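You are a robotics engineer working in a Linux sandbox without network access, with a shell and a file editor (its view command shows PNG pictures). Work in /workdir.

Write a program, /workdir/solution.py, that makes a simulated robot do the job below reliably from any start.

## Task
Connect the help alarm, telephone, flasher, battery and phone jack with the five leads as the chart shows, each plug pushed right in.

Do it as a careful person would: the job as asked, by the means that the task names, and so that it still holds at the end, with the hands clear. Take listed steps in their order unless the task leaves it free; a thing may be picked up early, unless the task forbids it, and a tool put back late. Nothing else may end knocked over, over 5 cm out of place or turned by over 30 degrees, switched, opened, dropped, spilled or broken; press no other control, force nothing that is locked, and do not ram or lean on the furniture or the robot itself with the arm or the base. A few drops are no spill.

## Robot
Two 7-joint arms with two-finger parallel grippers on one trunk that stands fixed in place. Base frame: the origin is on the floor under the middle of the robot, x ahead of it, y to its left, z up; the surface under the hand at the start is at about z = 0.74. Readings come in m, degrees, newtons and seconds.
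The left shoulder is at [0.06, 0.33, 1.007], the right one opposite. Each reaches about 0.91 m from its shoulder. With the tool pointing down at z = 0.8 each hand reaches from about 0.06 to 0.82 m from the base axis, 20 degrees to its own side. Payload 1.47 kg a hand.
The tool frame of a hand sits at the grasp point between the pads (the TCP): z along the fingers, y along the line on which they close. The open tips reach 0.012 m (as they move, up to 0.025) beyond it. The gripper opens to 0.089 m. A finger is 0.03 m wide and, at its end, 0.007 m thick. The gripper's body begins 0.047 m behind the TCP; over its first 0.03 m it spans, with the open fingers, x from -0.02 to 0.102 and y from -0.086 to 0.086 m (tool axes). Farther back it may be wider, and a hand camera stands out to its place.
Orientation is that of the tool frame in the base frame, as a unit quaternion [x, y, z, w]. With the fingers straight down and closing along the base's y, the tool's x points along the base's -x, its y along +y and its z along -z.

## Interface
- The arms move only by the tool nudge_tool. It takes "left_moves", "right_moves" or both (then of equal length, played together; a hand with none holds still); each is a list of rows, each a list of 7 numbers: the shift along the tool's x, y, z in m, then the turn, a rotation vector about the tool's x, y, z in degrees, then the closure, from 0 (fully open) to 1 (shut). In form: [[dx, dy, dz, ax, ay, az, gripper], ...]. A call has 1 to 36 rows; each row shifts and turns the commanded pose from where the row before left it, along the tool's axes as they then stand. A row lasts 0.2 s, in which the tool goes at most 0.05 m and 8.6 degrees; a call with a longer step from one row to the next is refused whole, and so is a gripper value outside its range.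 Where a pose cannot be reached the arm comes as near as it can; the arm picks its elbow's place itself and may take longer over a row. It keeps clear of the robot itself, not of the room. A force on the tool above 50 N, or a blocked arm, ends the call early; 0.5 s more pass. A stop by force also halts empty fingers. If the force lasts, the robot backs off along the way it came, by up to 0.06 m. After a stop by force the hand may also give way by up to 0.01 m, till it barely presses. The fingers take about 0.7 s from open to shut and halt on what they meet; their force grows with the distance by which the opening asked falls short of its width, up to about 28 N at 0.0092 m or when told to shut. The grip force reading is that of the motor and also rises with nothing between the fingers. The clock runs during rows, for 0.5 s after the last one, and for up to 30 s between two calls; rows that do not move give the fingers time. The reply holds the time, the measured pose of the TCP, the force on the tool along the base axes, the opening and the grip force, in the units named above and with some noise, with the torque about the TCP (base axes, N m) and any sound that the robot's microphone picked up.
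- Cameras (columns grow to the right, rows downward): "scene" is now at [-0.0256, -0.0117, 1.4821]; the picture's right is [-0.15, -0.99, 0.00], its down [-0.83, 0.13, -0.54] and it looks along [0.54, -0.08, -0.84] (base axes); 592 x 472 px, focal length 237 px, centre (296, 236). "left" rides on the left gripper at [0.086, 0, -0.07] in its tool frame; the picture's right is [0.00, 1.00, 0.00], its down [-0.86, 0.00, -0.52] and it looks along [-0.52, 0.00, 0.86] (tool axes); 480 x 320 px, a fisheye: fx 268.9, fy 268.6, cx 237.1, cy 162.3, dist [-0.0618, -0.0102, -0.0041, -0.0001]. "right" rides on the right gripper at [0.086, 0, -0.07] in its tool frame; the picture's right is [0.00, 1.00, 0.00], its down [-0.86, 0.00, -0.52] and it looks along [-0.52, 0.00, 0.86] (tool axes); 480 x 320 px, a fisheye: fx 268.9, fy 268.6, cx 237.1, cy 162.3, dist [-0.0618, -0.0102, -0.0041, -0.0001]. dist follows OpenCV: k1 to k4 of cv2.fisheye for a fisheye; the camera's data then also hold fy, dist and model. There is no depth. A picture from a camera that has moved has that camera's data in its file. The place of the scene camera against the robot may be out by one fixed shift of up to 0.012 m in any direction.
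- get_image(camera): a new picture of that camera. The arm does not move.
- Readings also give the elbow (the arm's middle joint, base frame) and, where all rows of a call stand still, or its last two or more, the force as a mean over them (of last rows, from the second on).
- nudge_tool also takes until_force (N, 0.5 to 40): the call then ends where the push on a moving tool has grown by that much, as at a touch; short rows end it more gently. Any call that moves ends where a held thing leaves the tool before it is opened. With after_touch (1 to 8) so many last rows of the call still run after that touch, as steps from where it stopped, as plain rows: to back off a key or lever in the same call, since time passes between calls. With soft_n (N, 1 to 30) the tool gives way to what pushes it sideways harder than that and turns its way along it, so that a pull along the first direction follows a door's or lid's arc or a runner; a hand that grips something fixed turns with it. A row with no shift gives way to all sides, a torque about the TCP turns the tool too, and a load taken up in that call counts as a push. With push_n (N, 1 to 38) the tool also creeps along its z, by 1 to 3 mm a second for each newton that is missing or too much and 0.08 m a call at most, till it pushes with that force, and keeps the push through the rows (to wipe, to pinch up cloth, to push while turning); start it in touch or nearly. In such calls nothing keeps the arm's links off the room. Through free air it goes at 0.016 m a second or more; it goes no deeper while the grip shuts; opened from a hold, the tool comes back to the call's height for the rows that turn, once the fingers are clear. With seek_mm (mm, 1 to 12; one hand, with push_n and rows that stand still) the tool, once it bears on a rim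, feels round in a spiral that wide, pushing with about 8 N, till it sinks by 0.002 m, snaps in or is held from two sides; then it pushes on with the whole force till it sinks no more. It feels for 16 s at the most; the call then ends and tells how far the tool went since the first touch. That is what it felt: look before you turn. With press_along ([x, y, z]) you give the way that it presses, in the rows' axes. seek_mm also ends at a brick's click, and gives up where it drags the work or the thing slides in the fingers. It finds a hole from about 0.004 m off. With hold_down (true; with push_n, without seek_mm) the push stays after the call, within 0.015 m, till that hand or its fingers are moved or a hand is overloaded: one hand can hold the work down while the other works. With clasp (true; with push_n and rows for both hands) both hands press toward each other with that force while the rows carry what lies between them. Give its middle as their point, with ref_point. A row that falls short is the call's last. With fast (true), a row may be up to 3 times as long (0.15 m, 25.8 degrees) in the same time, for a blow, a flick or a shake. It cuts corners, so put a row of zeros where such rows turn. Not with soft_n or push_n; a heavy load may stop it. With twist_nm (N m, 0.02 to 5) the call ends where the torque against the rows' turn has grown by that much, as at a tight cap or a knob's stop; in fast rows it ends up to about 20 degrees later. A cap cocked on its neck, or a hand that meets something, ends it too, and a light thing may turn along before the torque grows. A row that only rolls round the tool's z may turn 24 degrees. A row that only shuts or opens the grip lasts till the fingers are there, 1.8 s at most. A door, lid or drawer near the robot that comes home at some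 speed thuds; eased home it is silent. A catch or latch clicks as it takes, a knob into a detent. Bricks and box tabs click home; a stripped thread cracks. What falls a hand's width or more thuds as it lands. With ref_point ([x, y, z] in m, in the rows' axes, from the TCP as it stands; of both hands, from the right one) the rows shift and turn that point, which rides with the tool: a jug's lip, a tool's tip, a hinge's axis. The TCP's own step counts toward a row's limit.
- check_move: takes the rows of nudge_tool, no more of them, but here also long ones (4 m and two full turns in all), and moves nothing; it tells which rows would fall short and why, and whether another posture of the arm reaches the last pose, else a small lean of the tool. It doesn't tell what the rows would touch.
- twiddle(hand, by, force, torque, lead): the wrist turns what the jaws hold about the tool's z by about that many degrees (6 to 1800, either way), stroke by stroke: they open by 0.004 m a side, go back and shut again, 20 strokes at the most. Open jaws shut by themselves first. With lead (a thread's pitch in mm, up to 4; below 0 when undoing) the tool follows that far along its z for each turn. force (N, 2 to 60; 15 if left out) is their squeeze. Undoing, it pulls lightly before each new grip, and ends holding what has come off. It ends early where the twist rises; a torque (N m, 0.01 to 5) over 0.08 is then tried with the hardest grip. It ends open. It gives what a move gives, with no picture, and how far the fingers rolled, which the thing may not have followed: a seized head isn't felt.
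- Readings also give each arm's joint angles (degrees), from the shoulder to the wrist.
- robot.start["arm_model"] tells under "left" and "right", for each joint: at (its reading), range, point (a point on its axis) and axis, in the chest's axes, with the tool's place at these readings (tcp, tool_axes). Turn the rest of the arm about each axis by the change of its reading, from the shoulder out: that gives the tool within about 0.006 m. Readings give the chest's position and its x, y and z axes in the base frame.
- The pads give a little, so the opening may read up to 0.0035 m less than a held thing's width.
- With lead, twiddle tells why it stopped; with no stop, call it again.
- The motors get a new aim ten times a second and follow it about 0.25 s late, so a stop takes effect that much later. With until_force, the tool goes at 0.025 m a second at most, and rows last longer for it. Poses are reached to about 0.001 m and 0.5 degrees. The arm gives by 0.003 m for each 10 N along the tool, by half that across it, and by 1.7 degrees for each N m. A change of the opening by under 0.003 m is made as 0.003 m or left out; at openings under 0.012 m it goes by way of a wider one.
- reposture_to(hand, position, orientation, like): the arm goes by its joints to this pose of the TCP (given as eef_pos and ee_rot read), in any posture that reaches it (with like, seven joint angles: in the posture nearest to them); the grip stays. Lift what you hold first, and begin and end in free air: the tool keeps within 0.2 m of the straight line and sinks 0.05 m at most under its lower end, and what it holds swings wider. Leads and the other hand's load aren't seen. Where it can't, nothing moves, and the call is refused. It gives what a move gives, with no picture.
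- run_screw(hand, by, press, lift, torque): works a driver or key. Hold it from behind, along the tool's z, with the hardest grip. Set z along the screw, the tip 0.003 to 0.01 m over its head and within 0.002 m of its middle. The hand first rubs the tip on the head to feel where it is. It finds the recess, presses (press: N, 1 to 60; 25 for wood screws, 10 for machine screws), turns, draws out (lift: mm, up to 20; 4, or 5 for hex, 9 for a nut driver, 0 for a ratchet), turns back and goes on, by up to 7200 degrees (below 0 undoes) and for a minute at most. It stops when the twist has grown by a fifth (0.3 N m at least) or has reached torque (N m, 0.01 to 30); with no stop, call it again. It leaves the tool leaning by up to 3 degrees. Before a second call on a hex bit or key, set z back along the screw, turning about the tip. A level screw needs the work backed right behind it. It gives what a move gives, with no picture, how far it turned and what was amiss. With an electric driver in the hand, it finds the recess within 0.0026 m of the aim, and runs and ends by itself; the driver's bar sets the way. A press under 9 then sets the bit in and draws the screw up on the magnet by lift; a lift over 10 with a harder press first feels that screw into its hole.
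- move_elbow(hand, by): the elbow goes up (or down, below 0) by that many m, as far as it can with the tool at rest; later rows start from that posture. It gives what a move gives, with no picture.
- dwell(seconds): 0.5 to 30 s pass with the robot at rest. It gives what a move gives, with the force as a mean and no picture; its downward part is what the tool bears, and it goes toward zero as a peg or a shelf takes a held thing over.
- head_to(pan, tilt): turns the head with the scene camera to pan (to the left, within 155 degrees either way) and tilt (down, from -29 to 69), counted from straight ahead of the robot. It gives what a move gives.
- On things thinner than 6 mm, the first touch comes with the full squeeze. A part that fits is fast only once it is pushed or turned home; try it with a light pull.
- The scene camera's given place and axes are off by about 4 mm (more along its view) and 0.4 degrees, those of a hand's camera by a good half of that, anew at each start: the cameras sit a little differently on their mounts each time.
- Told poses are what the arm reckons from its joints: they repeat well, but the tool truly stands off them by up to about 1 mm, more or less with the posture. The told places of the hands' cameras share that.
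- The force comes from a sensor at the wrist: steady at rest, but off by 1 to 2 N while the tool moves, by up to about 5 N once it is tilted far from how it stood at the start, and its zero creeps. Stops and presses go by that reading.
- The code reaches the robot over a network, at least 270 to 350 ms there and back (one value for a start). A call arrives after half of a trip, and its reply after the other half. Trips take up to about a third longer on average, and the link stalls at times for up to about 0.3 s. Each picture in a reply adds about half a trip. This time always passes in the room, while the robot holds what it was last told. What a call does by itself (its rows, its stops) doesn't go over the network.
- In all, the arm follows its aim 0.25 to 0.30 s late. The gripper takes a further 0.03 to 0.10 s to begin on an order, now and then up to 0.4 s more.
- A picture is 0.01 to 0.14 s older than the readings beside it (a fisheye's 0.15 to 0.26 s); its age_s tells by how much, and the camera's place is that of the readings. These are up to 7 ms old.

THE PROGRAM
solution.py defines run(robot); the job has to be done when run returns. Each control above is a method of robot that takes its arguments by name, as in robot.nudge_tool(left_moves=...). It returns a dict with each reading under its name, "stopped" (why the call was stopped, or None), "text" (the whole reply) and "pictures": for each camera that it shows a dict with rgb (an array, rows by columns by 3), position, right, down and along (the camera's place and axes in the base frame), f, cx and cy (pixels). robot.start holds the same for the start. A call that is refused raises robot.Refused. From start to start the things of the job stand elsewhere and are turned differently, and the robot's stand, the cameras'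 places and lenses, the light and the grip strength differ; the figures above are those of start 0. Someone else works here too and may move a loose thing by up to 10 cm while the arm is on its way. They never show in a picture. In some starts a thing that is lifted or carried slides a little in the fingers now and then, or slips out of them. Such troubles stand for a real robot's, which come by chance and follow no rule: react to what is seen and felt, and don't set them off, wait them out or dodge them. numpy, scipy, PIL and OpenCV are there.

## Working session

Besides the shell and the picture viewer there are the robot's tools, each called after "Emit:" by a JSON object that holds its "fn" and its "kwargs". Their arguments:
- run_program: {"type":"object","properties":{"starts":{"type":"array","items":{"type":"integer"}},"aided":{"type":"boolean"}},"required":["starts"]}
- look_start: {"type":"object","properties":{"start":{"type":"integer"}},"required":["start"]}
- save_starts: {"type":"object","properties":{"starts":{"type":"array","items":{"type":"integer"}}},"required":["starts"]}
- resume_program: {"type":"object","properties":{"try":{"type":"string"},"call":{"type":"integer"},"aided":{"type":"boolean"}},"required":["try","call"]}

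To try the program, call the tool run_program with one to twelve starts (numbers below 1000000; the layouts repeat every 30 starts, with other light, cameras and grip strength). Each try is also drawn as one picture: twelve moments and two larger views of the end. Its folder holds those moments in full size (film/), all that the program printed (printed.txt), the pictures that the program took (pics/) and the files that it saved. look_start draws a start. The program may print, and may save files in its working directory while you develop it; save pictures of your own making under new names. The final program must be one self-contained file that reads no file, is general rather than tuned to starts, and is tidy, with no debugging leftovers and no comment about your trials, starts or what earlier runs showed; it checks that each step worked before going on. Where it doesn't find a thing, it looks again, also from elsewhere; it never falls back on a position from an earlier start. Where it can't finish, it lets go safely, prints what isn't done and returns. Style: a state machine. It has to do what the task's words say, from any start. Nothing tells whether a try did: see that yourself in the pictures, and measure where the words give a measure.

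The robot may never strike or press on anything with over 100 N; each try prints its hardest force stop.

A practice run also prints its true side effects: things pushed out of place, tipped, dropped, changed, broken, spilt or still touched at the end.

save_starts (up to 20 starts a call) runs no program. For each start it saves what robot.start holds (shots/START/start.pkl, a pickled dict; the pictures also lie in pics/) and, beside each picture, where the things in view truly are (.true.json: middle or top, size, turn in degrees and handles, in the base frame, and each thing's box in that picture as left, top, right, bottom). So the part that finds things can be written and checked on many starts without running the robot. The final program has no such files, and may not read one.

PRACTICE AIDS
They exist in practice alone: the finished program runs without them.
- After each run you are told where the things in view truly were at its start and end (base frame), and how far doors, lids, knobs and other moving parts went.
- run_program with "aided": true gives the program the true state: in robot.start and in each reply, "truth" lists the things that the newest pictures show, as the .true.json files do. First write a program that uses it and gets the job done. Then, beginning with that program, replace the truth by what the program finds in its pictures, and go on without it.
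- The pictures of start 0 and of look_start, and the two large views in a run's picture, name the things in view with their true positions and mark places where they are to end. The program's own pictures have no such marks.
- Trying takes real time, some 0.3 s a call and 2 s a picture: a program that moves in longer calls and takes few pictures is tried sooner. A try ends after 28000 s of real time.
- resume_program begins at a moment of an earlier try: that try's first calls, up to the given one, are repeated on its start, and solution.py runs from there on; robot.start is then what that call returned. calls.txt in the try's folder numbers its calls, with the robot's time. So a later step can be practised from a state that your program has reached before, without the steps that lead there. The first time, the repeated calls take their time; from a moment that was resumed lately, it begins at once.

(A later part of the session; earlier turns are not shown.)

```bash
cd /workdir; sed -n 420,764p src/e_job.py; cat src/z_debug.py
```

```text
        """Settle on the barest place for the fingers to come down; says whether there is one."""
        task = self.task
        caught = clutter(view, task.colour, task.hold, NOTCH)
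        mess = {grip: clutter(view, task.colour, task.hold, grip) + caught * (grip.along < -0.02)
                for grip in landings(task.grip)}
        note("landings", [int(area) for area in mess.values()])
        for grip in sorted(mess, key=lambda grip: mess[grip] + max(500 * grip.along, -1200 * grip.along)
                           + 8 * self.tries[task.end, grip]):
            if mess[grip] < 20 + 1.5 * self.tries[task.end] ** 2 and self.is_clear(task.hold, grip) \
                    and task.arm.can_follow([grasp_pose(task.hold, grip)]):
                task.landing = grip
                return True
        return False

    def choose_light_hold(self, view):
        """Settle on the part of the boot or the cord that is least hemmed in."""
        task = self.task
        holds = sorted(light_holds(view, task.colour, task.plug), key=lambda hold: clutter(view, task.colour, *hold)
                       - 500 * hold[1].along + 40 * self.tries[task.end, hold[1]])
        note("holds", [(hold[1].along, int(clutter(view, task.colour, *hold))) for hold in holds])
        for hold, grip in holds:
            route = self.whole_route(task.loose, task.rest, hold, grip)
            if route and task.arm.can_follow(route):
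                task.hold, task.grip, task.landing = hold, grip, grip
                return
        raise Setback(f"the {task.colour} plug is out of reach")

    def land(self):
        task, arm = self.task, self.task.arm
        down = grasp_pose(task.hold, task.landing)
        arm.aim_fingers(task.landing.opening)
        arm.go(shifted(down, LOOK_RISE * UP), shifted(down, 0.015 * UP), step=0.005, until_force=GUARD + 1)
        arm.move(down, step=0.0025, until_force=GUARD)
        raised = arm.pose.position[2] - down.position[2]
        note("land", tuple(task.landing), raised)
        if raised > 0.002:
            raise Setback(f"something lies beside the {task.colour} plug")
        if task.landing.opening < task.grip.opening:
            arm.set_fingers(task.grip.opening)
        if task.landing != task.grip:
            way = [grasp_pose(task.hold, grip) for grip in (task.landing._replace(along=0.0), task.grip)]
            arm.go(*(shifted(pose, (raised + 0.0003) * UP) for pose in way), step=0.004, until_force=GUARD + 1)
        return State.PICK

    def pick(self):
        task, arm = self.task, self.task.arm
        centred = task.grip in FIRM_GRIPS and self.centre_fingers()
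        task.raised = arm.pose.position[2] - grasp_pose(task.hold, task.grip).position[2]
        arm.set_fingers(0)
        note("grip", arm.opening, task.raised)
        if task.kind.keyed and task.rest is None and ON_EDGE[0][0] < arm.opening < ON_EDGE[0][-1]:
            return State.ROLL
        self.check_grip()
        task.held = True
        if task.rest is None and not centred:
            raise Setback(f"the {task.colour} plug does not lie right in the fingers")
        return State.CARRY

    def centre_fingers(self):
        """Follow the plug with the open fingers; says whether its body is seen to lie right between them."""
        task, arm = self.task, self.task.arm
        for most in (0.040, 0.008, 0.0):
            view = arm.look()
            plug, score = sight_plug(view, task.colour, task.hold)
            forward, left = local(task.hold, plug)
            note("centre", 1000 * local(task.hold, plug), plug[2] - task.hold[2], score, colour_share(view, task.colour, plug))
            if colour_share(view, task.colour, plug) < 0.4:
                raise Setback(f"the {task.colour} plug is not between the fingers")
            error = max(abs(forward - 0.0005), abs(left) / 2) - (0.003 if score >= PLAIN_OUTLINE else 0.008)
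            if not 0 < error < most:
                return error <= 0
            aside = shifted(arm.pose, left * leftward(task.hold[2]))
            arm.go(aside, shifted(aside, forward * ahead(task.hold[2])), step=0.004, until_force=GUARD + 1)
            task.hold[:2] = plug[:2]

    def check_grip(self):
        task, opening = self.task, self.task.arm.opening
        least = task.kind.width - 0.0012 if task.grip in FIRM_GRIPS else 0.0012
        most = 0.0055 if task.grip in CORD_GRIPS else task.kind.width + (0.0012 if task.rest is None else 0.0055)
        if not least < opening < most:
            task.held &= opening > 0.0012
            raise Setback(f"the fingers do not hold the {task.colour} plug alone ({opening:.4f} m)")

    def roll(self):
        """Tip the hand like the plug, grip and come upright; a wrong width means that it is tipped the other way."""
        task, arm = self.task, self.task.arm
        angle = self.tipped[task.end] = np.copysign(np.interp(arm.opening, *ON_EDGE), self.tipped.get(task.end, 1))
        tipped, upright = edge_grasp(task.hold, task.grip, angle)
        way = [upright, shifted(tipped, 0.003 * UP)]
        note("roll", angle, arm.can_follow(way))
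        if arm.can_follow(way):
            arm.set_fingers(0.022)
            arm.go(*way, until_force=GUARD + 2)
            arm.move(tipped, step=0.001, until_force=GUARD)
            arm.set_fingers(0)
            note("rolled", arm.opening)
            task.held, task.raised = abs(arm.opening - task.kind.width) < 0.0012, EDGE_RAISE * abs(angle)
            if not task.held:
                self.tipped[task.end] = -angle
                arm.set_fingers(0.022)
            arm.go(*way[::-1], until_force=GUARD + 2)
        if not task.held:
            raise Setback(f"the {task.colour} plug stands on edge")
        return State.CARRY

    def carry(self):
        """Draw the plug back from under any cord that lies on its nose, then take it to its goal."""
        task, arm = self.task, self.task.arm
        lifted, back = shifted(arm.pose, 0.005 * UP), np.clip(0.022 - task.landing.along, 0.022, 0.040)
        arm.move(lifted, shifted(lifted, -back * ahead(task.hold[2])), until_force=GUARD)
        goal = shifted(self.goal_pose(task.end, task.rest, task.grip), task.raised * UP)
        route = carry_route(arm.pose, goal, self.faces, nose_reach(task.colour, task.grip))
        if route is None:
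            raise Setback("there is no way past the devices")
        arm.go(*(route if task.rest is None else route[:-1]), until_force=GUARD)
        self.check_grip()
        return State.ALIGN if task.rest is None else State.LAY

    def lay(self):
        self.put_down()
        self.count_try()
        self.laid = self.task.end
        return State.SURVEY

    def put_down(self):
        task, arm = self.task, self.task.arm
        down = at_height(arm.pose, grasp_pose(task.hold, task.grip).position[2] + task.raised + 0.001)
        if not arm.move(shifted(down, 0.012 * UP), until_force=GUARD)["stopped"]:
            arm.move(down, step=0.0025, until_force=GUARD - 1)
        self.let_go(0.044)

    def let_go(self, opening):
        """Open the fingers and rise; a cord that clings to them is given slack until it drops off."""
        arm = self.task.arm
        arm.set_fingers(max(opening, arm.opening))
        self.task.held = False
        self.lift_helper()
        for _ in range(6):
            if arm.rise(until_force=GUARD):
                break
            note("! clinging")
            slack = shifted(arm.pose, 0.03 * ahead(self.row[2]))
            if arm.pose.position[2] > TABLE + 0.08:
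                arm.set_fingers(0.014)
            if clear_of_devices([slack], self.faces, 0.04):
                arm.move(slack, until_force=GUARD)

    # ---- ALIGN, HOLD, PUSH, BACK_OFF, REGRIP, SEAT, RELEASE

    def sighting_pose(self, gap=STAND_OFF):
        task = self.task
        left, up = SEARCH[task.misses]
        return shifted(self.goal_pose(task.end, None, task.grip, gap),
                       left * leftward(self.faces[task.end[0]][2]) + (up + task.raised + 0.0004) * UP)

    def align(self):
        task, arm, name = self.task, self.task.arm, self.task.end[0]
        for _ in range(4):
            face, score = sight_socket(arm.look(), name, task.end[1], self.faces[name], self.taken(name))
            note("align", face - self.faces[name], score)
            if score < PLAIN_HOLE:
                raise Setback(f"{task.end[1]} of the {name} is no longer where it was seen")
            self.faces[name] = face
            if np.linalg.norm(self.sighting_pose().position - arm.pose.position) < 0.004:
                break
            arm.go(self.sighting_pose(), until_force=GUARD)
        self.check_grip()
        if task.device.holds and not task.helped:
            return State.HOLD
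        task.mouth, task.zero, task.touch, task.peak = self.sighting_pose(task.kind.nose), arm.force, np.inf, 0.0
        arm.go(self.sighting_pose(task.kind.nose + 0.003), step=0.006)
        self.rig.snapped = False
        return State.PUSH

    def hold(self):
        task, helper = self.task, self.rig.other(self.task.arm)
        task.helped = True
        plugging = task.arm.chain.swept(task.arm.joints, [task.arm.pose, self.sighting_pose(0)])
        ways = ((route, joints) for route, joints in self.ways_to_hold(helper, task.end)
                if arms_pass(plugging, helper.chain.swept(joints, route)))
        for route, joints in islice(ways, 6):
            with suppress(Setback):
                if self.press_down(helper, route, joints):
                    return State.ALIGN
            note("! hold failed")
            self.lift_helper()
        print(f"HOLD: the {helper.name} hand found no hold on the {task.end[0]}")
        return State.ALIGN

    def press_down(self, helper, route, joints):
        """Press straight down on a device and a little towards the plug; says whether the finger tips bear it."""
        helper.enter(route[0], joints)
        self.helper = helper
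        helper.aim_fingers(0)
        helper.go(route[1], shifted(route[2], 0.005 * UP), step=0.02)
        zero, zero_torque, wanted = helper.force, helper.torque, HOLD_FORCE * UP + 4 * self.socket_axes()[0]
        helper.press(-0.008 * UP, step=0.0014)
        for _ in range(6):
            missing = wanted - (helper.force - zero)
            note("hold", helper.force - zero, 1000 * (helper.pose.position - route[2].position), 1000 * helper.strain)
            if np.linalg.norm(missing) < 4 or np.linalg.norm(helper.pose.position - route[2].position) > 0.012:
                break
            if not helper.press(-0.8 * helper.give(missing), step=0.005):
                break
        about_tips = helper.torque - zero_torque - np.cross(helper.pose.axes @ TIP_EDGE, helper.force - zero)
        note("held", 1000 * local(self.faces[self.task.end[0]], route[2].position + route[2].axes @ TIP_EDGE), about_tips)
        return (helper.force - zero)[2] > 0.7 * HOLD_FORCE and np.linalg.norm(about_tips) < 0.4

    def lift_helper(self):
        if self.helper:
            helper, self.helper = self.helper, None
            helper.relax()
            over, lean = shifted(helper.pose, 0.05 * UP), helper.pose.axes[:, 2] * (1, 1, 0)
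            helper.move(over, at_height(shifted(over, -0.14 * lean / np.linalg.norm(lean)), ENTRY), step=0.02)

    def socket_axes(self):
        yaw = self.faces[self.task.end[0]][2]
        return np.array([ahead(yaw), leftward(yaw), UP])

    def load(self):
        """How hard the plug is pushed in, is pushed to the left by its socket, and bears down."""
        return self.socket_axes() @ (self.task.arm.force - self.task.zero) * (-1, 1, 1)

    def offset(self):
        """How far the nose is past the socket's mouth, to the left of it and over it."""
        return self.socket_axes() @ (self.task.arm.pose.position - self.task.mouth.position)

    def step_in(self):
        """Push a little further and give way sideways; bear down on a device that is not held and might slide."""
        task, (push, side, down), offset = self.task, self.load(), self.offset()
        note("push", *(1000 * offset), push, side, down, self.rig.snapped)
        if offset[0] < 0 and push < 1:
            return task.arm.press(((0.002, 0, 0) - offset) @ self.socket_axes(), step=0.002)
        wanted = push + (11 if offset[0] > task.kind.nose + 0.003 else 6) - task.device.friction
        most = 0 if self.helper or offset[0] < 0.002 or push < 2.5 else 16 if task.kind.keyed else 5
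        step = (0.002 if offset[0] < 0.003 or push > 30 else 0.003, 0.0002 * side,
                np.clip(0.00035 * (down - np.clip(wanted, 0, most)), -0.0025, 0.0015))
        return task.arm.press(step @ self.socket_axes())

    def push(self):
        task, (push, _, down), (depth, _, height) = self.task, self.load(), self.offset()
        if self.rig.snapped:
            return State.SEAT
        task.peak = max(task.peak, push)
        task.touch = min(task.touch, depth if push > 1.5 else np.inf)
        on_rim = push > 13 and depth < task.touch + 0.0012
        if on_rim or (depth > 0.010 and task.peak < 1.5):
            return State.BACK_OFF
        if height < -0.003:
            return State.REGRIP if down > 3 else State.BACK_OFF
        hardest = 32 + 3 * task.regrips if task.regrips or depth < 0.006 else 21 if task.kind.keyed else 26
        if (push < hardest and depth < task.kind.nose + 0.008 and self.step_in()) or self.rig.snapped:
            return State.PUSH
        return State.REGRIP if depth > 0.006 else State.BACK_OFF

    def back_off(self):
        task, (depth, _, _) = self.task, self.offset()
        note("push", *(1000 * self.offset()), *self.load(), False)
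        task.arm.relax()
        task.arm.nudge(-(STAND_OFF - task.kind.nose + depth) * self.socket_axes()[0], step=0.006)
        if depth > 0.005 or task.misses + 1 == len(SEARCH):
            raise Setback(f"the {task.colour} plug did not find its socket")
        if task.peak < 1.5 and self.helper:     # the arms are in each other's way
            self.lift_helper()
        else:
            task.misses += 1
        return State.ALIGN

    def regrip(self):
        """Let the plug set itself straight in the socket, and take it anew."""
        task, arm, inward = self.task, self.task.arm, self.socket_axes()[0]
        note("push", *(1000 * self.offset()), *self.load(), False)
        arm.relax()
        task.regrips += 1
        if task.regrips == 3:
            return State.RELEASE
        arm.set_fingers(arm.opening + 0.008)
        task.held = False
        back = np.clip(self.offset()[0] - (task.kind.nose - 0.003), 0.001, 0.007)
        arm.move(at_height(shifted(arm.pose, -back * inward), task.mouth.position[2] - 0.002))
        task.mouth, task.zero, task.touch = shifted(arm.pose, -(task.kind.nose - 0.003) * inward), arm.force, 0.0
        arm.set_fingers(0)
        self.check_grip()
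        task.held = True
        return State.PUSH

    def seat(self):
        start = depth = self.offset()[0]
        while self.step_in() and depth + 0.0007 < self.offset()[0] < start + 0.0035:
            depth = self.offset()[0]
            if self.load()[0] > self.task.peak + 4:
                break
        note("push", *(1000 * self.offset()), *self.load(), True)
        self.task.arm.relax()
        return State.RELEASE

    def release(self):
        task = self.task
        self.pushed.add(task.end)
        self.home.add(task.end)
        self.doubtful = self.doubtful - {task.end} if self.rig.snapped else self.doubtful | {task.end}
        self.let_go(0.026)
        print(f"the {task.colour} plug is in {task.end[1]} of the {task.end[0]}")
        return State.SURVEY

    # ---- RECOVER, FINISH

    def recover(self):
        task = self.task
        self.lift_helper()
        if not task:
            for arm in self.rig.in_turn():
                arm.retire()
        elif task.held:
            self.carry_back()
            self.put_down()
        elif task.arm.pose.position[2] < TABLE + 0.08:
            self.let_go(min(0.031, task.arm.opening + 0.014))
        return State.SURVEY

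    def carry_back(self):
        """Take the held plug over a bare place, or else over where it lay."""
        task = self.task
        for rest in [*self.resting_places(task.loose)[:60], task.hold]:
            goal = grasp_pose(rest, task.grip)
            route = carry_route(task.arm.pose, goal, self.faces, nose_reach(task.colour, task.grip))
            if route and task.arm.can_follow(route):
                task.arm.move(*route[:-1], until_force=GUARD + 1)
                return

    def finish(self):
        for arm in self.rig.arms:
            arm.rise()

    def report(self):
        for colour, ends in CHART.items():
            for end in ends:
                if end not in self.home:
                    print(f"not done: the {colour} lead is not in {end[1]} of the {end[0]}")
                elif end in self.doubtful:
                    print(f"in doubt: the {colour} plug did not snap into {end[1]} of the {end[0]}")


def run(robot):
    Job(robot).run()


# ---- DEBUG
import pickle as _pk, time as _tm, traceback as _tb
np.set_printoptions(suppress=True, precision=4, linewidth=220)
_LOG, _NOTES = [], open("notes.txt", "w")
def _fmt(x):
    if isinstance(x, (float, np.floating)): return "%.2f" % x if abs(x) > 0.1 else "%.4f" % x
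    if isinstance(x, (list, tuple)): return "[" + " ".join(map(_fmt, x)) + "]"
    return str(x)
def note(*a):
    _NOTES.write("  %d " % len(_LOG) + " ".join(map(_fmt, a)) + "\n"); _NOTES.flush()
_print = print
def print(*a):
    note("PRINT", *a)
    if " plug is in " not in a[0]: _print(len(_LOG), a[0][:70])
def _pack(r):
    enc = lambda im: cv2.imencode(".jpg", im[..., ::-1], [cv2.IMWRITE_JPEG_QUALITY, 94, cv2.IMWRITE_JPEG_SAMPLING_FACTOR, cv2.IMWRITE_JPEG_SAMPLING_FACTOR_444])[1].tobytes()
    return {**r, "pictures": {c: {**p, "rgb": enc(p["rgb"])} for c, p in (r.get("pictures") or {}).items()}}
class _Robot:
    def __init__(s, r): s.r, s.start, s.Refused = r, r.start, r.Refused; _LOG.append(("start", {}, _pack(r.start)))
    def __getattr__(s, n):
        def f(**k):
            try: r = getattr(s.r, n)(**k)
            except s.Refused as e:
                _LOG.append((n, k, {"refused": str(e)})); note("! refused", n, str(e)[:150]); raise
            _LOG.append((n, k, _pack(r)))
            if r.get("stopped") or r.get("heard"): note("!", n, r.get("stopped"), r.get("heard"))
            return r
        return f
_STATES = []
def _wrap(name):
    g = getattr(Job, name)
    def f(self):
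        t = self.task
        snap = dict(faces={k: v.copy() for k, v in self.faces.items()}, home=set(self.home), row=self.row.copy(),
                    mounts={a.name: a.mount for a in self.rig.arms},
                    task=t and dict(colour=t.colour, end=t.end, plug=t.plug.copy(), hold=t.hold.copy(), landing=t.landing and tuple(t.landing), rest=t.rest, arm=t.arm.name, grip=tuple(t.grip), misses=t.misses))
        if name == "push" and _STATES[-1][0] == "push": return g(self)
        _STATES.append((name, len(_LOG), snap))
        _NOTES.write("%s call %d t %.0f real %.0f %s\n" % (name.upper(), len(_LOG), self.rig.readings["t"], _tm.time() - _T0,
                     "" if name != "hover" else " ".join(map(_fmt, (t.colour, t.end, t.arm.name, t.plug, t.rest, tuple(t.grip), t.cost, np.degrees(t.joints).round())))))
        if LIMIT and len(self.home) >= LIMIT and name == "survey": return None
        return g(self)
    setattr(Job, name, f)
for _s in State: _wrap(_s.name.lower())
_T0 = _tm.time()
def run(robot):
    job = None
    try:
        job = Job(_Robot(robot)); job.run()
    except Exception:
        _print(_tb.format_exc()[-900:]); note(_tb.format_exc())
    finally:
        _pk.dump(dict(log=_LOG, states=_STATES), open("log.pkl", "wb"))
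        _print("home", len(job.home), "calls", len(_LOG), "real %.0f" % (_tm.time() - _T0))
```

```bash
cd /workdir; cat src/d_geo.py; cat nt.py pc.py lg.py
```

```text
# --------------------------------------------------------------------------- ways and grasps

FINGER_HALF = 0.015     # half a finger's width
TIP = 0.025             # how far the tips of nearly shut fingers stand beyond the TCP
TIP_EDGE = np.array([-FINGER_HALF, 0, TIP])
SET_BACK = 0.004        # the fingers' front edge is this far behind the plug's shoulder
LOOK_RISE = 0.075       # a plug is looked at from this far over its grasp
LOOK_OPENING = 0.055    # with the fingers this far open
CARRY_HEIGHT = 0.060    # of a carried plug's axis over the table
STAND_OFF = 0.032       # from a held plug's shoulder to the face, when the socket is sighted
EDGE_RAISE = 0.00015    # for each degree that a plug is tipped, it seems so far ahead and is taken so much higher

# How a plug is taken: the hand's pitch, how far forward of the usual place on the plug,
# how high the finger tips stay over the table, and the opening with which they come down.
Grip = namedtuple("Grip", "pitch along gap opening")
FIRM_GRIPS = [Grip(pitch, 0.0, 0.001, 0.031) for pitch in (7, 2, 13)]
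# These only serve to draw a plug out to a better place: by its boot or by its cord.
BOOT_GRIP = Grip(0, -0.025, 0.0035, 0.018)
CORD_GRIPS = [Grip(0, along, 0.0008, 0.018) for along in (-0.036, -0.048, -0.060, -0.072, -0.088)]
# Where a cord is in the way of a firm grip, the fingers come down so far forward of the plug's
# body and so far open, and shove the cord off on their way to it.
LANDINGS = [(along / 1000, 0.031) for along in (0, 7, -7, 13, 19, 26, -14, 34, 44, -20)] \
    + [(0.038, 0.019), (0.054, 0.0), (-0.027, 0.017)]
NOTCH = Grip(0, -0.012, 0.0, 0.002)     # a cord that lies here, behind the body, cannot be shoved forward

# Corners of the fingers, the gripper's body, the camera and the wrist in the tool frame.
HAND = np.vstack([lattice([-0.015, 0.015], [-0.026, 0.026], [TIP, -0.01]),
                  lattice([-0.020, 0.040], [-0.066, 0, 0.066], [-0.047]),
                  lattice([0.070, 0.102], [-0.030, 0.030], [-0.047]),
                  lattice([-0.040], [-0.025, 0.025], [-0.10])])


def holding(shoulder, yaw, grip):
    """The hand's pose when the shoulder of the plug that it holds is at a point."""
    cos, sin = np.cos(np.radians(grip.pitch)), np.sin(np.radians(grip.pitch))
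    forward = FINGER_HALF * cos + TIP * sin + SET_BACK - grip.along
    down = TIP * cos + FINGER_HALF * sin + grip.gap - PLUG_AXIS
    return tool_pose(shoulder - forward * ahead(yaw) + down * UP, yaw, grip.pitch)


def grasp_pose(plug, grip):
    return holding(spot(plug, BODY / 2, 0, PLUG_AXIS), plug[2], grip)


def edge_grasp(plug, grip, angle):
    """The hand's pose round the upper half of a plug that is tipped by an angle, and with that plug set upright."""
    lift = 0.0045 * np.sin(np.radians(2 * abs(angle)))
    upright = shifted(grasp_pose(plug, grip), lift * UP + EDGE_RAISE * abs(angle) * (UP - ahead(plug[2])))
    return turned(upright, spot(plug, height=PLUG_AXIS + lift), angle * ahead(plug[2])), upright


def socket_pose(face, socket, grip, gap):
    return holding(spot(face, -gap, socket.side, SOCKET_AXIS), face[2], grip)


def landings(grip):
    """The grips with which the fingers may come down; going forward, their tips have to be level."""
    return [Grip(grip.pitch if along >= 0 else 0, along, grip.gap, opening) for along, opening in LANDINGS]


def light_holds(view, colour, plug):
    """Grips on a plug's boot and cord, each with the pose that the plug would have on a straight cord."""
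    cord, shown = follow_cord(view, colour, plug)
    holds = [(plug, BOOT_GRIP)]
    for grip in CORD_GRIPS:
        back = FINGER_HALF + SET_BACK - BODY / 2 - grip.along
        middle = round((back - BOOT) / 0.004)
        piece = slice(middle - 3, middle + 4)
        if shown[piece].mean() > 0.35:
            pinched = cord[piece].mean(0)
            holds.append((np.array([*spot(pinched, back)[:2], pinched[2]]), grip))
    return holds


def nose_reach(colour, grip):
    """How far a held plug's nose stands ahead of the fingers."""
    return max(0.0, SET_BACK - grip.along + kind_of(colour).nose)


def clear_of_devices(poses, faces, nose=0.0, margin=0.006):
    """Whether the hand, with a plug's nose ahead of its fingers, keeps off the devices at all poses."""
    corners = np.vstack([HAND, TIP_EDGE - (nose, 0, 0)])
    points = np.vstack([pose.position + corners @ pose.axes.T for pose in poses])
    heights = points[:, 2] - TABLE
    for name, face in faces.items():
        device = DEVICES[name]
        forward, left = local(face, points).T
        within = (np.abs(left) < device.width / 2 + margin) & (forward < device.depth + margin)
        if (within & (forward > -margin) & (heights < device.height + margin)).any() or \
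                (within & (forward > 0.015 - margin) & (heights < device.peak + margin)).any():
            return False
    return True


def carry_route(start, end, faces, nose):
    """Waypoints that lift a plug, take it across clear of the devices and end at a pose."""
    height = TABLE + CARRY_HEIGHT + TIP - PLUG_AXIS
    lifted, over = at_height(start, height), at_height(end, height)
    back = -ahead(np.mean([face[2] for face in faces.values()]))
    for detour in (0.0, 0.025, 0.05, 0.09, 0.14):
        route = [lifted, shifted(lifted, back * detour), shifted(over, back * detour), over]
        if clear_of_devices(trace(route, 0.012, 8)[2:-1] or [over], faces, nose):
            return [lifted, over, end] if detour == 0 else route + [end]
    return None


def press_routes(face, device, socket, side):
    """Ways for a hand's shut fingers down onto a device's top behind a socket, from the hand's own side."""
    holds = [hold for hold in device.holds if side * (hold[1] - socket.side) > -0.025]
    plugging = hand_core(socket_pose(face, socket, FIRM_GRIPS[0], 0))
    for hold in sorted(holds, key=lambda hold: abs(hold[1] - socket.side - 0.01 * side))[:3]:
        for turn, lean in lattice(side * np.array([-68, -58, -80, -45]), [28, 40, 52, 60]):
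            pose = tool_pose(spot(face, *hold, device.height), face[2] + turn + 180, -lean)
            pose = shifted(pose, -pose.axes @ TIP_EDGE)
            over = shifted(pose, 0.05 * UP)
            if keep_apart(hand_core(pose), plugging):
                yield [at_height(shifted(over, -0.13 * ahead(face[2] + turn)), ENTRY), over, pose]


# --------------------------------------------------------------------------- the order of the plugs

# A loose plug, the end of its lead at which it belongs, and its pose when it is seated there.
Loose = namedtuple("Loose", "colour end plug seat")


def cord_between(first, second):
    """Roughly how a stiff cord lies between plugs at two poses."""
    part, bow = np.linspace(0, 1, 40)[:, None, None], span(0, 0.3, 0.01)[:, None]
    curves = (1 - part) ** 2 * ((1 + 2 * part) * spot(first, -BOOT) - 3 * part * bow * ahead(first[2])) \
        + part ** 2 * ((3 - 2 * part) * spot(second, -BOOT) - 3 * (1 - part) * bow * ahead(second[2]))
    return curves[:, np.abs(np.linalg.norm(np.diff(curves, axis=0), axis=2).sum(0) - CORD).argmin()]


def spring_back(rests, mate):
    """Roughly how far a taut cord turns a plug away from its mate when it is let go at each resting place."""
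    away = rests[..., :2] - mate[:2]
    bend = wrap(np.degrees(np.arctan2(away[..., 1], away[..., 0])) - rests[..., 2])
    return 0.35 * bend * ramp(np.linalg.norm(away, axis=-1), 0.11, 0.27)


def shadow(seat, plug):
    """From 0 to 1: how squarely a loose plug lies in front of a seated one, under its hanging cord."""
    forward, left = local(seat, plug)
    return ramp(forward, -0.14, -0.11) * ramp(abs(left), 0.05, 0.03)


def hindrance(moved, mate, lying, row):
    """How much a moved plug and the cord to its mate come over or across each plug that is left lying."""
    cord, harm = cord_between(moved.seat, mate), []
    for other in lying:
        own = other.colour == moved.colour
        gap = np.linalg.norm((cord[:16] if own else cord) - spot(other.plug, -0.008), axis=1).min()
        start, goal, between = local(row, [moved.plug, moved.seat, other.plug])[:, 1]
        crossing = ((start - between) * (goal - between) < 0) * (1.2 if own else 0.3)
        harm.append(ramp(gap, 0.045, 0.02) + crossing + shadow(moved.seat, other.plug))
    return harm


def hindrances(lying, far_seats, row):
    """For each loose plug, the least that cords get in the way of the others if it goes first."""
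    mates = [next((k for k, other in enumerate(lying) if other.colour == one.colour and other is not one), None)
             for one in lying]
    harm = [[hindrance(one, pose, lying, row) for pose in (seat, seat if mate is None else lying[mate].plug)]
            for one, seat, mate in zip(lying, far_seats, mates)]

    @lru_cache(None)
    def least(first, rest):
        now = sum(harm[first][mates[first] in rest][k] for k in rest)
        return now + 0.95 * min((least(k, rest - {k}) for k in rest), default=0)

    return [least(k, frozenset(range(len(lying))) - {k}) for k in range(len(lying))]
import sys,glob,re
def show(run,start,a=0,b=10**9,skip=('face','plugs')):
    f=glob.glob(f'/workdir/runs/{int(run):03d}_start{start}*')[0]+'/notes.txt'
    last=None;pushes=[]
    def flush():
        if pushes:
            print('    push',' | '.join(pushes)); pushes.clear()
    for l in open(f):
        l=l.rstrip()
        m=re.match(r'\s+(\d+) (\S+)',l); k=re.match(r'(\w+) call (\d+)',l)
        i=int(m.group(1)) if m else int(k.group(2)) if k else a
        if not a<=i<=b: continue
        if m and m.group(2) in skip: continue
        if m and m.group(2)=='push':
            v=l.split()[2:]; pushes.append('%.1f:%.0f,%.0f,%.0f%s'%(float(v[0]),float(v[3]),float(v[4]),float(v[5]),'*' if v[6]=='True' else '')); continue
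        if m and m.group(2)=='!' and 'snap' in l and 'None' in l: continue
        if k and k.group(1) in('CHOOSE','CARRY','PUSH','RELEASE','PICK','ALIGN','SEAT'): continue
        flush(); print(re.sub(r"stopped in row (\d+) \((\w)\w+ hand\): the force on the tool (changed|passed its limit at \d+).*",r"[row \1 \2 \3]",l)[:230])
    flush()
if __name__=='__main__':
    A=sys.argv; show(A[1],A[2],int(A[3]) if len(A)>3 else 0,int(A[4]) if len(A)>4 else 10**9,() if len(A)>5 else ('face','plugs','hole'))
from lg import *
import cv2
ims=[]
for a in sys.argv[2:]:
    s,cam,idx=a.split(':'); L,S=load(sys.argv[1],s)
    for i in map(int,idx.split(',')):
        P=L[i][2].get('pictures') or {}
        c={'l':'left','r':'right','s':'scene'}[cam]
        if c not in P: print('none',i,list(P)); continue
        im=cv2.cvtColor(P[c]['rgb'],cv2.COLOR_RGB2BGR); im=cv2.resize(im,(480,320)) if c=='scene' else im[::-1,::-1].copy(); cv2.putText(im,str(i),(5,20),0,0.7,(0,255,255),2); ims.append(im)
while len(ims)%3: ims.append(ims[0]*0)
cv2.imwrite('v/a.png',np.vstack([np.hstack(ims[i:i+3]) for i in range(0,len(ims),3)]))
import pickle,glob,sys,numpy as np
np.set_printoptions(suppress=True,precision=4,linewidth=200)
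def load(run,start):
    d=pickle.load(open(glob.glob(f'/workdir/runs/{int(run):03d}_start{start}*')[0]+'/log.pkl','rb'))
    import cv2
    for n,k,r in d['log']:
        for p in (r.get('pictures') or {}).values():
            if isinstance(p['rgb'],bytes): p['rgb']=cv2.imdecode(np.frombuffer(p['rgb'],np.uint8),1)[...,::-1].copy()
    return d['log'],d['states']
def show(L,a,b,hs=('left','right')):
    for i in range(a,min(b,len(L))):
        n,k,r=L[i]
        if 't' not in r or 'left_eef_pos' not in r: print(i,n,k if n=='get_image' else r.get('refused')); continue
        print(i,n[:6],'t',r['t'],{x:y for x,y in k.items() if 'moves' not in x and x not in('position','orientation','like','press_along')},*[f"{h[0]} {r[h+'_eef_pos']} F {r.get(h+'_mean force',r[h+'_contact_force'])} w {r[h+'_width']}" for h in hs],(r['stopped'] or '')[:70],r.get('heard',''))
if __name__=='__main__':
    L,S=load(*sys.argv[1:3]); show(L,int(sys.argv[3]),int(sys.argv[4]),sys.argv[5:] or ('left','right'))
```

```bash
cd /workdir; python3 nt.py 27 121 | cut -c1-200 | grep -v "^  [0-9]* \(hold\|held\|align\|hover\)" | grep -v "^    push" | head -230
```

```text
SURVEY call 1 t 0 real 0
  9 order [[grey hel 2.94] [yellow fla 3.01] [black bat 3.39] [black fla 3.57] [grey pho 4.99] [red bat 5.14] [yellow hel 5.20] [blue tel 5.97] [red hel 5.98] [blue hel 6.12]]
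HOVER call 9 t 9 real 31 grey [help alarm LINE] left [ 0.4822  0.0884 12.    ] None [7 0.0000 0.0010 0.0310] 0.0000 [  31.   -2.    2.  120.   -6.   57. -133.]
  13 landings [0 0 0 0 0 0 0 0 0 0 0 0 0]
LAND call 13 t 21 real 52
  15 land [7 0.0000 0.0010 0.0310] 0.0002
  16 centre [1.1 0. ] 0.0000 0.83 1.00
  17 grip 0.0147 0.0002
HOLD call 20 t 38 real 106
  42 PRINT the grey plug is in LINE of the help alarm
SURVEY call 42 t 86 real 227
  50 order [[yellow fla 3.26] [black bat 3.46] [black fla 3.76] [grey pho 4.60] [yellow hel 4.92] [red bat 5.45] [blue hel 5.54] [blue tel 6.15] [red hel 6.31]]
HOVER call 50 t 96 real 253 yellow [flasher BELL] right [ 0.5056 -0.3931 22.9   ] None [7 0.0000 0.0010 0.0310] 0.65 [  97.   25. -115.  127.   31.   62.  124.]
  54 landings [0 0 0 0 0 0 0 0 0 0 0 0 0]
LAND call 54 t 112 real 277
  56 land [7 0.0000 0.0010 0.0310] -0.0000
  57 centre [1.8228 1.811 ] 3.50 0.89 0.99
  58 grip 0.0129 -0.0000
  73 PRINT the yellow plug is in BELL of the flasher
SURVEY call 73 t 159 real 404
  80 order [[black fla 2.25] [yellow hel 2.89] [grey pho 3.55] [red bat 3.90] [blue hel 4.57] [black bat 5.02] [blue tel 5.30] [red hel 5.39]]
HOVER call 80 t 171 real 435 black [flasher POWER] right [ 0.516  -0.2506  9.5   ] None [7 0.0000 0.0010 0.0310] 0.86 [ 109.   31. -109.  125.   35.   63.  154.]
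  84 landings [84 5 198 0 0 0 329 0 0 450 0 0 550]
LAND call 84 t 189 real 457
  86 land [7 0.0130 0.0010 0.0310] -0.0000
  88 centre [-1.599   0.5215] 1.50 0.89 0.98
  89 grip 0.0163 0.0010
  89 PRINT PICK: the fingers do not hold the black plug alone (0.0163 m)
RECOVER call 89 t 206 real 492
SURVEY call 91 t 217 real 510
  98 order [[black fla 2.28] [yellow hel 2.88] [grey pho 3.60] [red bat 3.95] [blue hel 4.60] [black bat 5.22] [blue tel 5.29] [red hel 5.42]]
HOVER call 98 t 229 real 539 black [flasher POWER] right [ 0.5173 -0.2509  1.2   ] None [7 0.0000 0.0010 0.0310] 1.06 [ -74.   57.  109.  122.  -58.   83. -129.]
  102 landings [73 2 180 0 0 0 307 0 0 428 0 0 615]
LAND call 102 t 244 real 557
  104 land [7 0.0070 0.0010 0.0310] 0.0007
  106 centre [-1.8963 -0.1413] 3.00 0.89 0.97
  107 grip 0.0163 0.0010
  107 PRINT PICK: the fingers do not hold the black plug alone (0.0163 m)
RECOVER call 107 t 260 real 587
SURVEY call 109 t 271 real 604
  116 order [[black fla 2.23] [yellow hel 2.68] [grey pho 3.54] [red bat 3.90] [blue hel 4.55] [blue tel 5.28] [black bat 5.30] [red hel 5.37]]
HOVER call 116 t 281 real 628 black [flasher POWER] right [ 0.5204 -0.2491  1.2   ] None [7 0.0000 0.0010 0.0310] 1.07 [ -74.   57.  109.  121.  -58.   83. -129.]
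  120 landings [60 2 162 0 0 0 283 0 0 397 0 0 601]
LAND call 120 t 296 real 650
  122 land [7 0.0190 0.0010 0.0310] -0.0003
  124 centre [-2.4  0.7] 0.0000 0.88 0.97
  125 grip 0.0163 -0.0004
  125 PRINT PICK: the fingers do not hold the black plug alone (0.0163 m)
RECOVER call 125 t 314 real 681
SURVEY call 127 t 325 real 697
  134 order [[black fla 2.20] [yellow hel 2.70] [grey pho 3.50] [red bat 3.90] [blue hel 4.52] [blue tel 5.25] [red hel 5.34] [black bat 5.55]]
HOVER call 134 t 334 real 722 black [flasher POWER] right [ 0.5156 -0.2449  3.7   ] None [2 0.0000 0.0010 0.0310] 1.07 [ -67.   64.  109.  116.  -60.   93. -129.]
  138 landings [55 3 146 0 0 0 260 0 0 361 0 0 588]
LAND call 138 t 349 real 742
  140 land [2 0.0130 0.0010 0.0310] -0.0001
  142 centre [-1.2839  0.2847] 0.0000 0.91 0.99
  143 grip 0.0161 0.0006
  143 PRINT PICK: the fingers do not hold the black plug alone (0.0161 m)
RECOVER call 143 t 366 real 774
SURVEY call 145 t 377 real 789
  152 order [[black fla 2.24] [yellow hel 2.61] [grey pho 3.58] [red bat 3.98] [blue hel 4.57] [blue tel 5.22] [red hel 5.38] [black bat 5.52]]
HOVER call 152 t 387 real 813 black [flasher POWER] right [ 0.5177 -0.2436  0.6   ] None [2 0.0000 0.0010 0.0310] 1.09 [ -66.   64.  109.  115.  -60.   93. -126.]
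  156 landings [58 4 159 0 0 0 273 0 0 378 0 0 613]
LAND call 156 t 402 real 834
  158 land [2 0.0070 0.0010 0.0310] -0.0007
  160 centre [-1.1967  0.4744] 3.00 0.91 0.97
  161 grip 0.0161 -0.0000
  161 PRINT PICK: the fingers do not hold the black plug alone (0.0161 m)
RECOVER call 161 t 418 real 866
SURVEY call 163 t 429 real 883
  170 order [[black fla 2.21] [yellow hel 2.57] [grey pho 3.52] [red bat 3.91] [blue hel 4.53] [blue tel 5.27] [red hel 5.35] [black bat 5.56]]
HOVER call 170 t 439 real 909 black [flasher POWER] right [ 0.5167 -0.2418  0.6   ] None [2 0.0000 0.0010 0.0310] 1.08 [ -66.   64.  109.  116.  -60.   93. -126.]
  174 landings [51 1 148 0 0 0 263 0 0 371 0 0 600]
LAND call 174 t 454 real 931
  176 land [2 0.0190 0.0010 0.0310] -0.0000
  178 centre [-2.699   0.6215] 1.50 0.91 0.99
  180 centre [-0.399  -0.3785] 1.50 0.90 1.00
  181 grip 0.0163 -0.0000
  181 PRINT PICK: the fingers do not hold the black plug alone (0.0163 m)
RECOVER call 181 t 474 real 969
SURVEY call 183 t 485 real 987
  190 order [[yellow hel 2.45] [grey pho 3.49] [red bat 3.89] [blue hel 4.51] [black fla 5.19] [blue tel 5.24] [red hel 5.33] [black bat 5.46]]
HOVER call 190 t 494 real 1012 yellow [help alarm BELL] right [ 0.4802 -0.2476  4.7   ] None [7 0.0000 0.0010 0.0310] 0.29 [-102.   31.  121.  132.  -32.   62. -148.]
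  195 landings [198 199 221 233 272 320 249 406 464 272 439 156 354]
DETOUR call 195 t 511 real 1036
HOVER call 195 t 511 real 1037 yellow [help alarm BELL] right [ 0.4826 -0.249   6.    ] [ 0.4834 -0.1098  5.    ] [0 -0.0250 0.0035 0.0180] 0.68 [ -95.   35.  117.  129.  -32.   72. -148.]
LAND call 200 t 521 real 1054
  202 ! nudge_tool [row 7 r changed]
  202 land [0 -0.0600 0.0008 0.0180] 0.0015
  203 grip 0.0048 0.0015
LAY call 205 t 549 real 1188
  207 ! nudge_tool [row 7 r changed]
SURVEY call 209 t 565 real 1247
  224 order [[yellow hel 1.13] [black bat 3.09] [grey pho 3.38] [blue hel 4.41] [red bat 4.58] [blue tel 5.09] [red hel 5.24]]
HOVER call 224 t 594 real 1311 yellow [help alarm BELL] right [ 0.4927 -0.1411 14.5   ] None [7 0.0000 0.0010 0.0310] 0.26 [ -74.   26.  107.  123.  -31.   61. -147.]
  228 landings [305 405 260 502 583 653 248 733 671 249 482 110 336]
DETOUR call 228 t 615 real 1341
HOVER call 228 t 615 real 1342 yellow [help alarm BELL] right [ 0.4923 -0.1393 11.5   ] [ 0.4751 -0.1906  5.    ] [0 -0.0250 0.0035 0.0180] 0.90 [ 109.  -27.  -75.  121.  -28.   69. -144.]
LAND call 233 t 629 real 1364
  235 ! nudge_tool [row 8 r changed]
  235 land [0 -0.0720 0.0008 0.0180] 0.0027
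  235 PRINT LAND: something lies beside the yellow plug
RECOVER call 235 t 638 real 1378
SURVEY call 237 t 649 real 1399
  252 order [[yellow hel 1.13] [black bat 3.09] [grey pho 3.37] [blue hel 4.41] [red bat 4.46] [blue tel 5.06] [red hel 5.24]]
HOVER call 252 t 675 real 1463 yellow [help alarm BELL] right [ 0.4918 -0.1415 13.3   ] None [7 0.0000 0.0010 0.0310] 0.25 [ -75.   26.  107.  124.  -31.   61. -146.]
  256 landings [338 442 261 532 602 667 242 698 594 240 457 97 305]
DETOUR call 256 t 696 real 1495
HOVER call 256 t 696 real 1496 yellow [help alarm BELL] right [ 0.4953 -0.1386 12.4   ] [ 0.4923 -0.2095  5.12  ] [0 -0.0250 0.0035 0.0180] 0.92 [ 109.  -25.  -76.  120.  -26.   68. -147.]
LAND call 261 t 710 real 1517
  263 ! nudge_tool [row 8 r changed]
  263 land [0 -0.0720 0.0008 0.0180] 0.0029
  263 PRINT LAND: something lies beside the yellow plug
RECOVER call 263 t 719 real 1530
SURVEY call 265 t 730 real 1549
  272 order [[yellow hel 1.47] [grey pho 3.81] [black bat 4.10] [blue hel 4.78] [red bat 5.05] [blue tel 5.37] [red hel 5.59] [black fla 5.90]]
HOVER call 272 t 738 real 1570 yellow [help alarm BELL] left [ 0.4917 -0.1414 13.9   ] None [7 0.0000 0.0010 0.0310] 0.0000 [  49.   31.    1.   75.   -7.   71. -113.]
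  277 landings [321 415 279 505 579 645 260 730 658 257 482 119 320]
DETOUR call 277 t 757 real 1599
HOVER call 277 t 757 real 1600 yellow [help alarm BELL] left [ 0.4909 -0.1395 13.4   ] [ 0.4911 -0.1897 33.24  ] [0 -0.0250 0.0035 0.0180] 0.15 [  32.   33.   26.   74.  -14.   76. -109.]
LAND call 283 t 769 real 1618
  285 land [0 -0.0250 0.0035 0.0180] 0.0006
  286 grip 0.0080 0.0006
LAY call 288 t 787 real 1681
SURVEY call 292 t 804 real 1717
  300 order [[yellow hel 1.37] [grey pho 3.63] [red bat 4.48] [blue hel 4.63] [black bat 4.94] [black fla 5.33] [blue tel 5.33] [red hel 5.45]]
HOVER call 300 t 819 real 1748 yellow [help alarm BELL] left [ 0.4889 -0.1938 21.6   ] None [7 0.0000 0.0010 0.0310] 0.15 [ 45.  45.  17.  54. -19.  82. -99.]
  305 landings [0 0 0 0 0 0 0 0 0 0 0 0 0]
LAND call 305 t 839 real 1779
  307 land [7 0.0000 0.0010 0.0310] 0.0005
  308 centre [4.3994 0.3471] 1.50 0.86 0.98
  310 centre [-1.6  0. ] 0.0000 0.90 0.99
  311 grip 0.0129 0.0004
HOLD call 314 t 865 real 1858
REGRIP call 334 t 903 real 1987
  348 PRINT the yellow plug is in BELL of the help alarm
SURVEY call 348 t 934 real 2066
  364 order [[red bat 1.51] [black bat 2.21] [grey pho 2.48] [blue hel 3.50] [blue tel 4.23] [red hel 4.41]]
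HOVER call 364 t 961 real 2124 red [battery 12 V] right [ 0.5018 -0.0536 13.2   ] None [7 0.0000 0.0010 0.0310] 0.45 [ -43.   21.   85.  113.  -28.   61. -140.]
  368 landings [44 1 138 0 0 0 220 0 0 252 0 0 253]
LAND call 368 t 979 real 2151
  370 land [7 0.0070 0.0010 0.0310] 0.0008
  372 centre [-1.9843  0.7004] 1.50 0.80 0.95
  373 grip 0.0129 0.0007
HOLD call 376 t 1002 real 2239
  395 PRINT the red plug is in 12 V of the battery
SURVEY call 395 t 1046 real 2363
  403 order [[red hel 1.57] [black bat 2.46] [grey pho 2.53] [blue hel 3.44] [blue tel 4.27] [black fla 4.27]]
HOVER call 403 t 1057 real 2388 red [help alarm POWER] left [ 0.4686  0.041  37.7   ] None [7 0.0000 0.0010 0.0310] 0.0000 [  47.    4.   -8.  112.   -7.   62. -100.]
  408 landings [0 0 0 0 0 0 0 0 0 0 0 0 0]
LAND call 408 t 1075 real 2415
  410 land [7 0.0000 0.0010 0.0310] -0.0000
  411 centre [-0.3 -0. ] 0.0000 0.82 0.97
  412 grip 0.0129 -0.0000
HOLD call 415 t 1095 real 2482
  439 PRINT the red plug is in POWER of the help alarm
SURVEY call 439 t 1148 real 2648
  447 order [[blue hel 1.38] [black bat 2.54] [grey pho 2.55] [blue tel 4.32] [black fla 4.35]]
HOVER call 447 t 1158 real 2670 blue [help alarm PHONE] left [0.3786 0.2485 7.8   ] None [7 0.0000 0.0010 0.0310] 0.66 [  30.  -36.  -12.  149.  -12.   60. -147.]
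  452 landings [0 0 0 0 0 0 0 0 0 0 0 0 0]
LAND call 452 t 1169 real 2686
  454 land [7 0.0000 0.0010 0.0310] -0.0002
  455 centre [ 1.3 -0.3] 0.0000 0.86 1.00
  456 grip 0.0147 -0.0002
HOLD call 459 t 1194 real 2769
  480 PRINT the blue plug is in PHONE of the help alarm
SURVEY call 480 t 1241 real 2901
  488 order [[grey pho 1.89] [blue tel 2.02] [black bat 2.90] [black fla 4.72]]
  488 clearing [phone jack LINE] [telephone LINE] 243 142
HOVER call 488 t 1251 real 2923 blue [telephone LINE] left [ 0.3727  0.3387 75.    ] [ 0.4412  0.2429 12.28  ] [7 0.0000 0.0010 0.0310] 0.51 [  7. -33.  -2. 147.  -9.  65. -96.]
  492 landings [0 0 0 0 0 0 0 0 0 0 0 0 0]
LAND call 492 t 1262 real 2940
  494 land [7 0.0000 0.0010 0.0310] 0.0001
  495 centre [1.3 0.6] 0.0000 0.86 1.00
  496 grip 0.0147 0.0001
LAY call 498 t 1281 real 2995
SURVEY call 502 t 1297 real 3031
  509 order [[grey pho 0.32] [blue tel 1.01] [black bat 1.48] [black fla 3.30]]
  509 PRINT CHOOSE: no way is seen for the grey plug
  509 clearing [telephone LINE] [phone jack LINE] 123 119
HOVER call 509 t 1304 real 3077 blue [telephone LINE] left [ 0.4408  0.2421 36.    ] None [7 0.0000 0.0010 0.0310] 0.0530 [  15.  -20.    1.  137.   -6.   58. -124.]
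  513 landings [0 0 0 0 0 0 0 0 0 0 0 0 0]
LAND call 513 t 1342 real 3127
  515 land [7 0.0070 0.0010 0.0310] -0.0004
  517 centre [1.2998 0.4183] 1.50 0.86 1.00
  518 grip 0.0152 0.0004
HOLD call 521 t 1362 real 3191
  543 PRINT the blue plug is in LINE of the telephone
SURVEY call 543 t 1410 real 3331
  551 order [[grey pho 0.0201] [black bat 1.21] [black fla 3.02]]
HOVER call 551 t 1420 real 3373 grey [phone jack LINE] right [ 0.4574  0.1852 11.5   ] [  0.4492   0.2365 -20.56  ] [2 0.0000 0.0010 0.0310] 0.0000 [  20.   49.   61.   65.  -43.   85. -119.]
  556 landings [325 313 328 290 256 220 336 161 90 336 0 0 186]
DETOUR call 556 t 1457 real 3425
  556 PRINT DETOUR: the grey plug cannot be drawn out
RECOVER call 556 t 1457 real 3446
SURVEY call 556 t 1457 real 3446
  565 order [[grey pho 0.0198] [black bat 1.21] [black fla 3.02]]
  565 PRINT CHOOSE: no way is seen for the grey plug
HOVER call 565 t 1496 real 3530 black [battery 5 V] right [ 0.5103 -0.1118 -5.5   ] None [7 0.0000 0.0010 0.0310] 0.61 [ -56.   25.   94.  116.  -34.   64. -123.]
  571 landings [384 298 389 214 131 52 322 2 1 240 0 0 45]
DETOUR call 571 t 1536 real 3586
HOVER call 571 t 1536 real 3586 black [battery 5 V] right [ 0.5242 -0.122  18.5   ] [ 0.5142 -0.2007 11.32  ] [0 -0.0250 0.0035 0.0180] 0.92 [ -55.   34.   94.  113.  -35.   74. -148.]
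LAND call 576 t 1546 real 3602
  578 land [0 -0.0360 0.0008 0.0180] 0.0002
  579 grip 0.0037 0.0002
LAY call 581 t 1565 real 3680
SURVEY call 585 t 1582 real 3744
  592 order [[grey pho 0.0198] [black bat 2.20] [black fla 3.02]]
HOVER call 592 t 1591 real 3787 grey [phone jack LINE] left [ 0.4631  0.1865 14.3   ] [  0.3354   0.1805 -20.36  ] [7 0.0000 0.0010 0.0310] 1.72 [  52.  -15.  -28.  132.  -14.   57. -134.]
  596 landings [323 317 323 309 291 262 319 224 160 317 1 0 159]
DETOUR call 596 t 1624 real 3828
  596 PRINT DETOUR: the grey plug cannot be drawn out
RECOVER call 596 t 1624 real 3849
SURVEY call 596 t 1624 real 3849
  604 order [[grey pho 0.0200] [black bat 2.21] [black fla 3.02]]
HOVER call 604 t 1655 real 3920 grey [phone jack LINE] left [ 0.4573  0.1852 10.9   ] [  0.3504   0.1824 -20.36  ] [7 0.0000 0.0010 0.0310] 1.80 [  62.  -18.  -36.  133.  -18.   58. -134.]
  608 landings [333 326 327 316 295 265 323 213 153 313 0 0 198]
DETOUR call 608 t 1689 real 3965
  608 PRINT DETOUR: the grey plug cannot be drawn out
RECOVER call 608 t 1689 real 3985
SURVEY call 608 t 1689 real 3985
  616 order [[grey pho 0.0198] [black bat 2.21] [black fla 3.02]]
  616 PRINT CHOOSE: no way is seen for the grey plug
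HOVER call 616 t 1719 real 4058 black [battery 5 V] right [ 0.5067 -0.1114 -7.7   ] None [7 0.0000 0.0010 0.0310] 0.60 [ -57.   25.   95.  117.  -33.   64. -121.]
  620 landings [0 0 0 0 0 0 0 0 0 0 0 0 0]
LAND call 620 t 1757 real 4106
  622 land [7 0.0000 0.0010 0.0310] 0.0002
  623 centre [-2.4  1. ] 0.0000 0.93 0.94
  624 grip 0.0129 0.0002
HOLD call 627 t 1778 real 4198
```

```bash
cd /workdir; ls runs/027_start121 runs/027_start121/film
```

```text
runs/027_start121:
calls.txt
film
film.png
log.pkl
notes.txt
pics
printed.txt
solution.py

runs/027_start121/film:
00_0s.png
01_57s.png
02_140s.png
03_229s.png
04_366s.png
05_569s.png
06_911s.png
07_1125s.png
08_1410s.png
09_1752s.png
10_2362s.png
11_2824s.png
```

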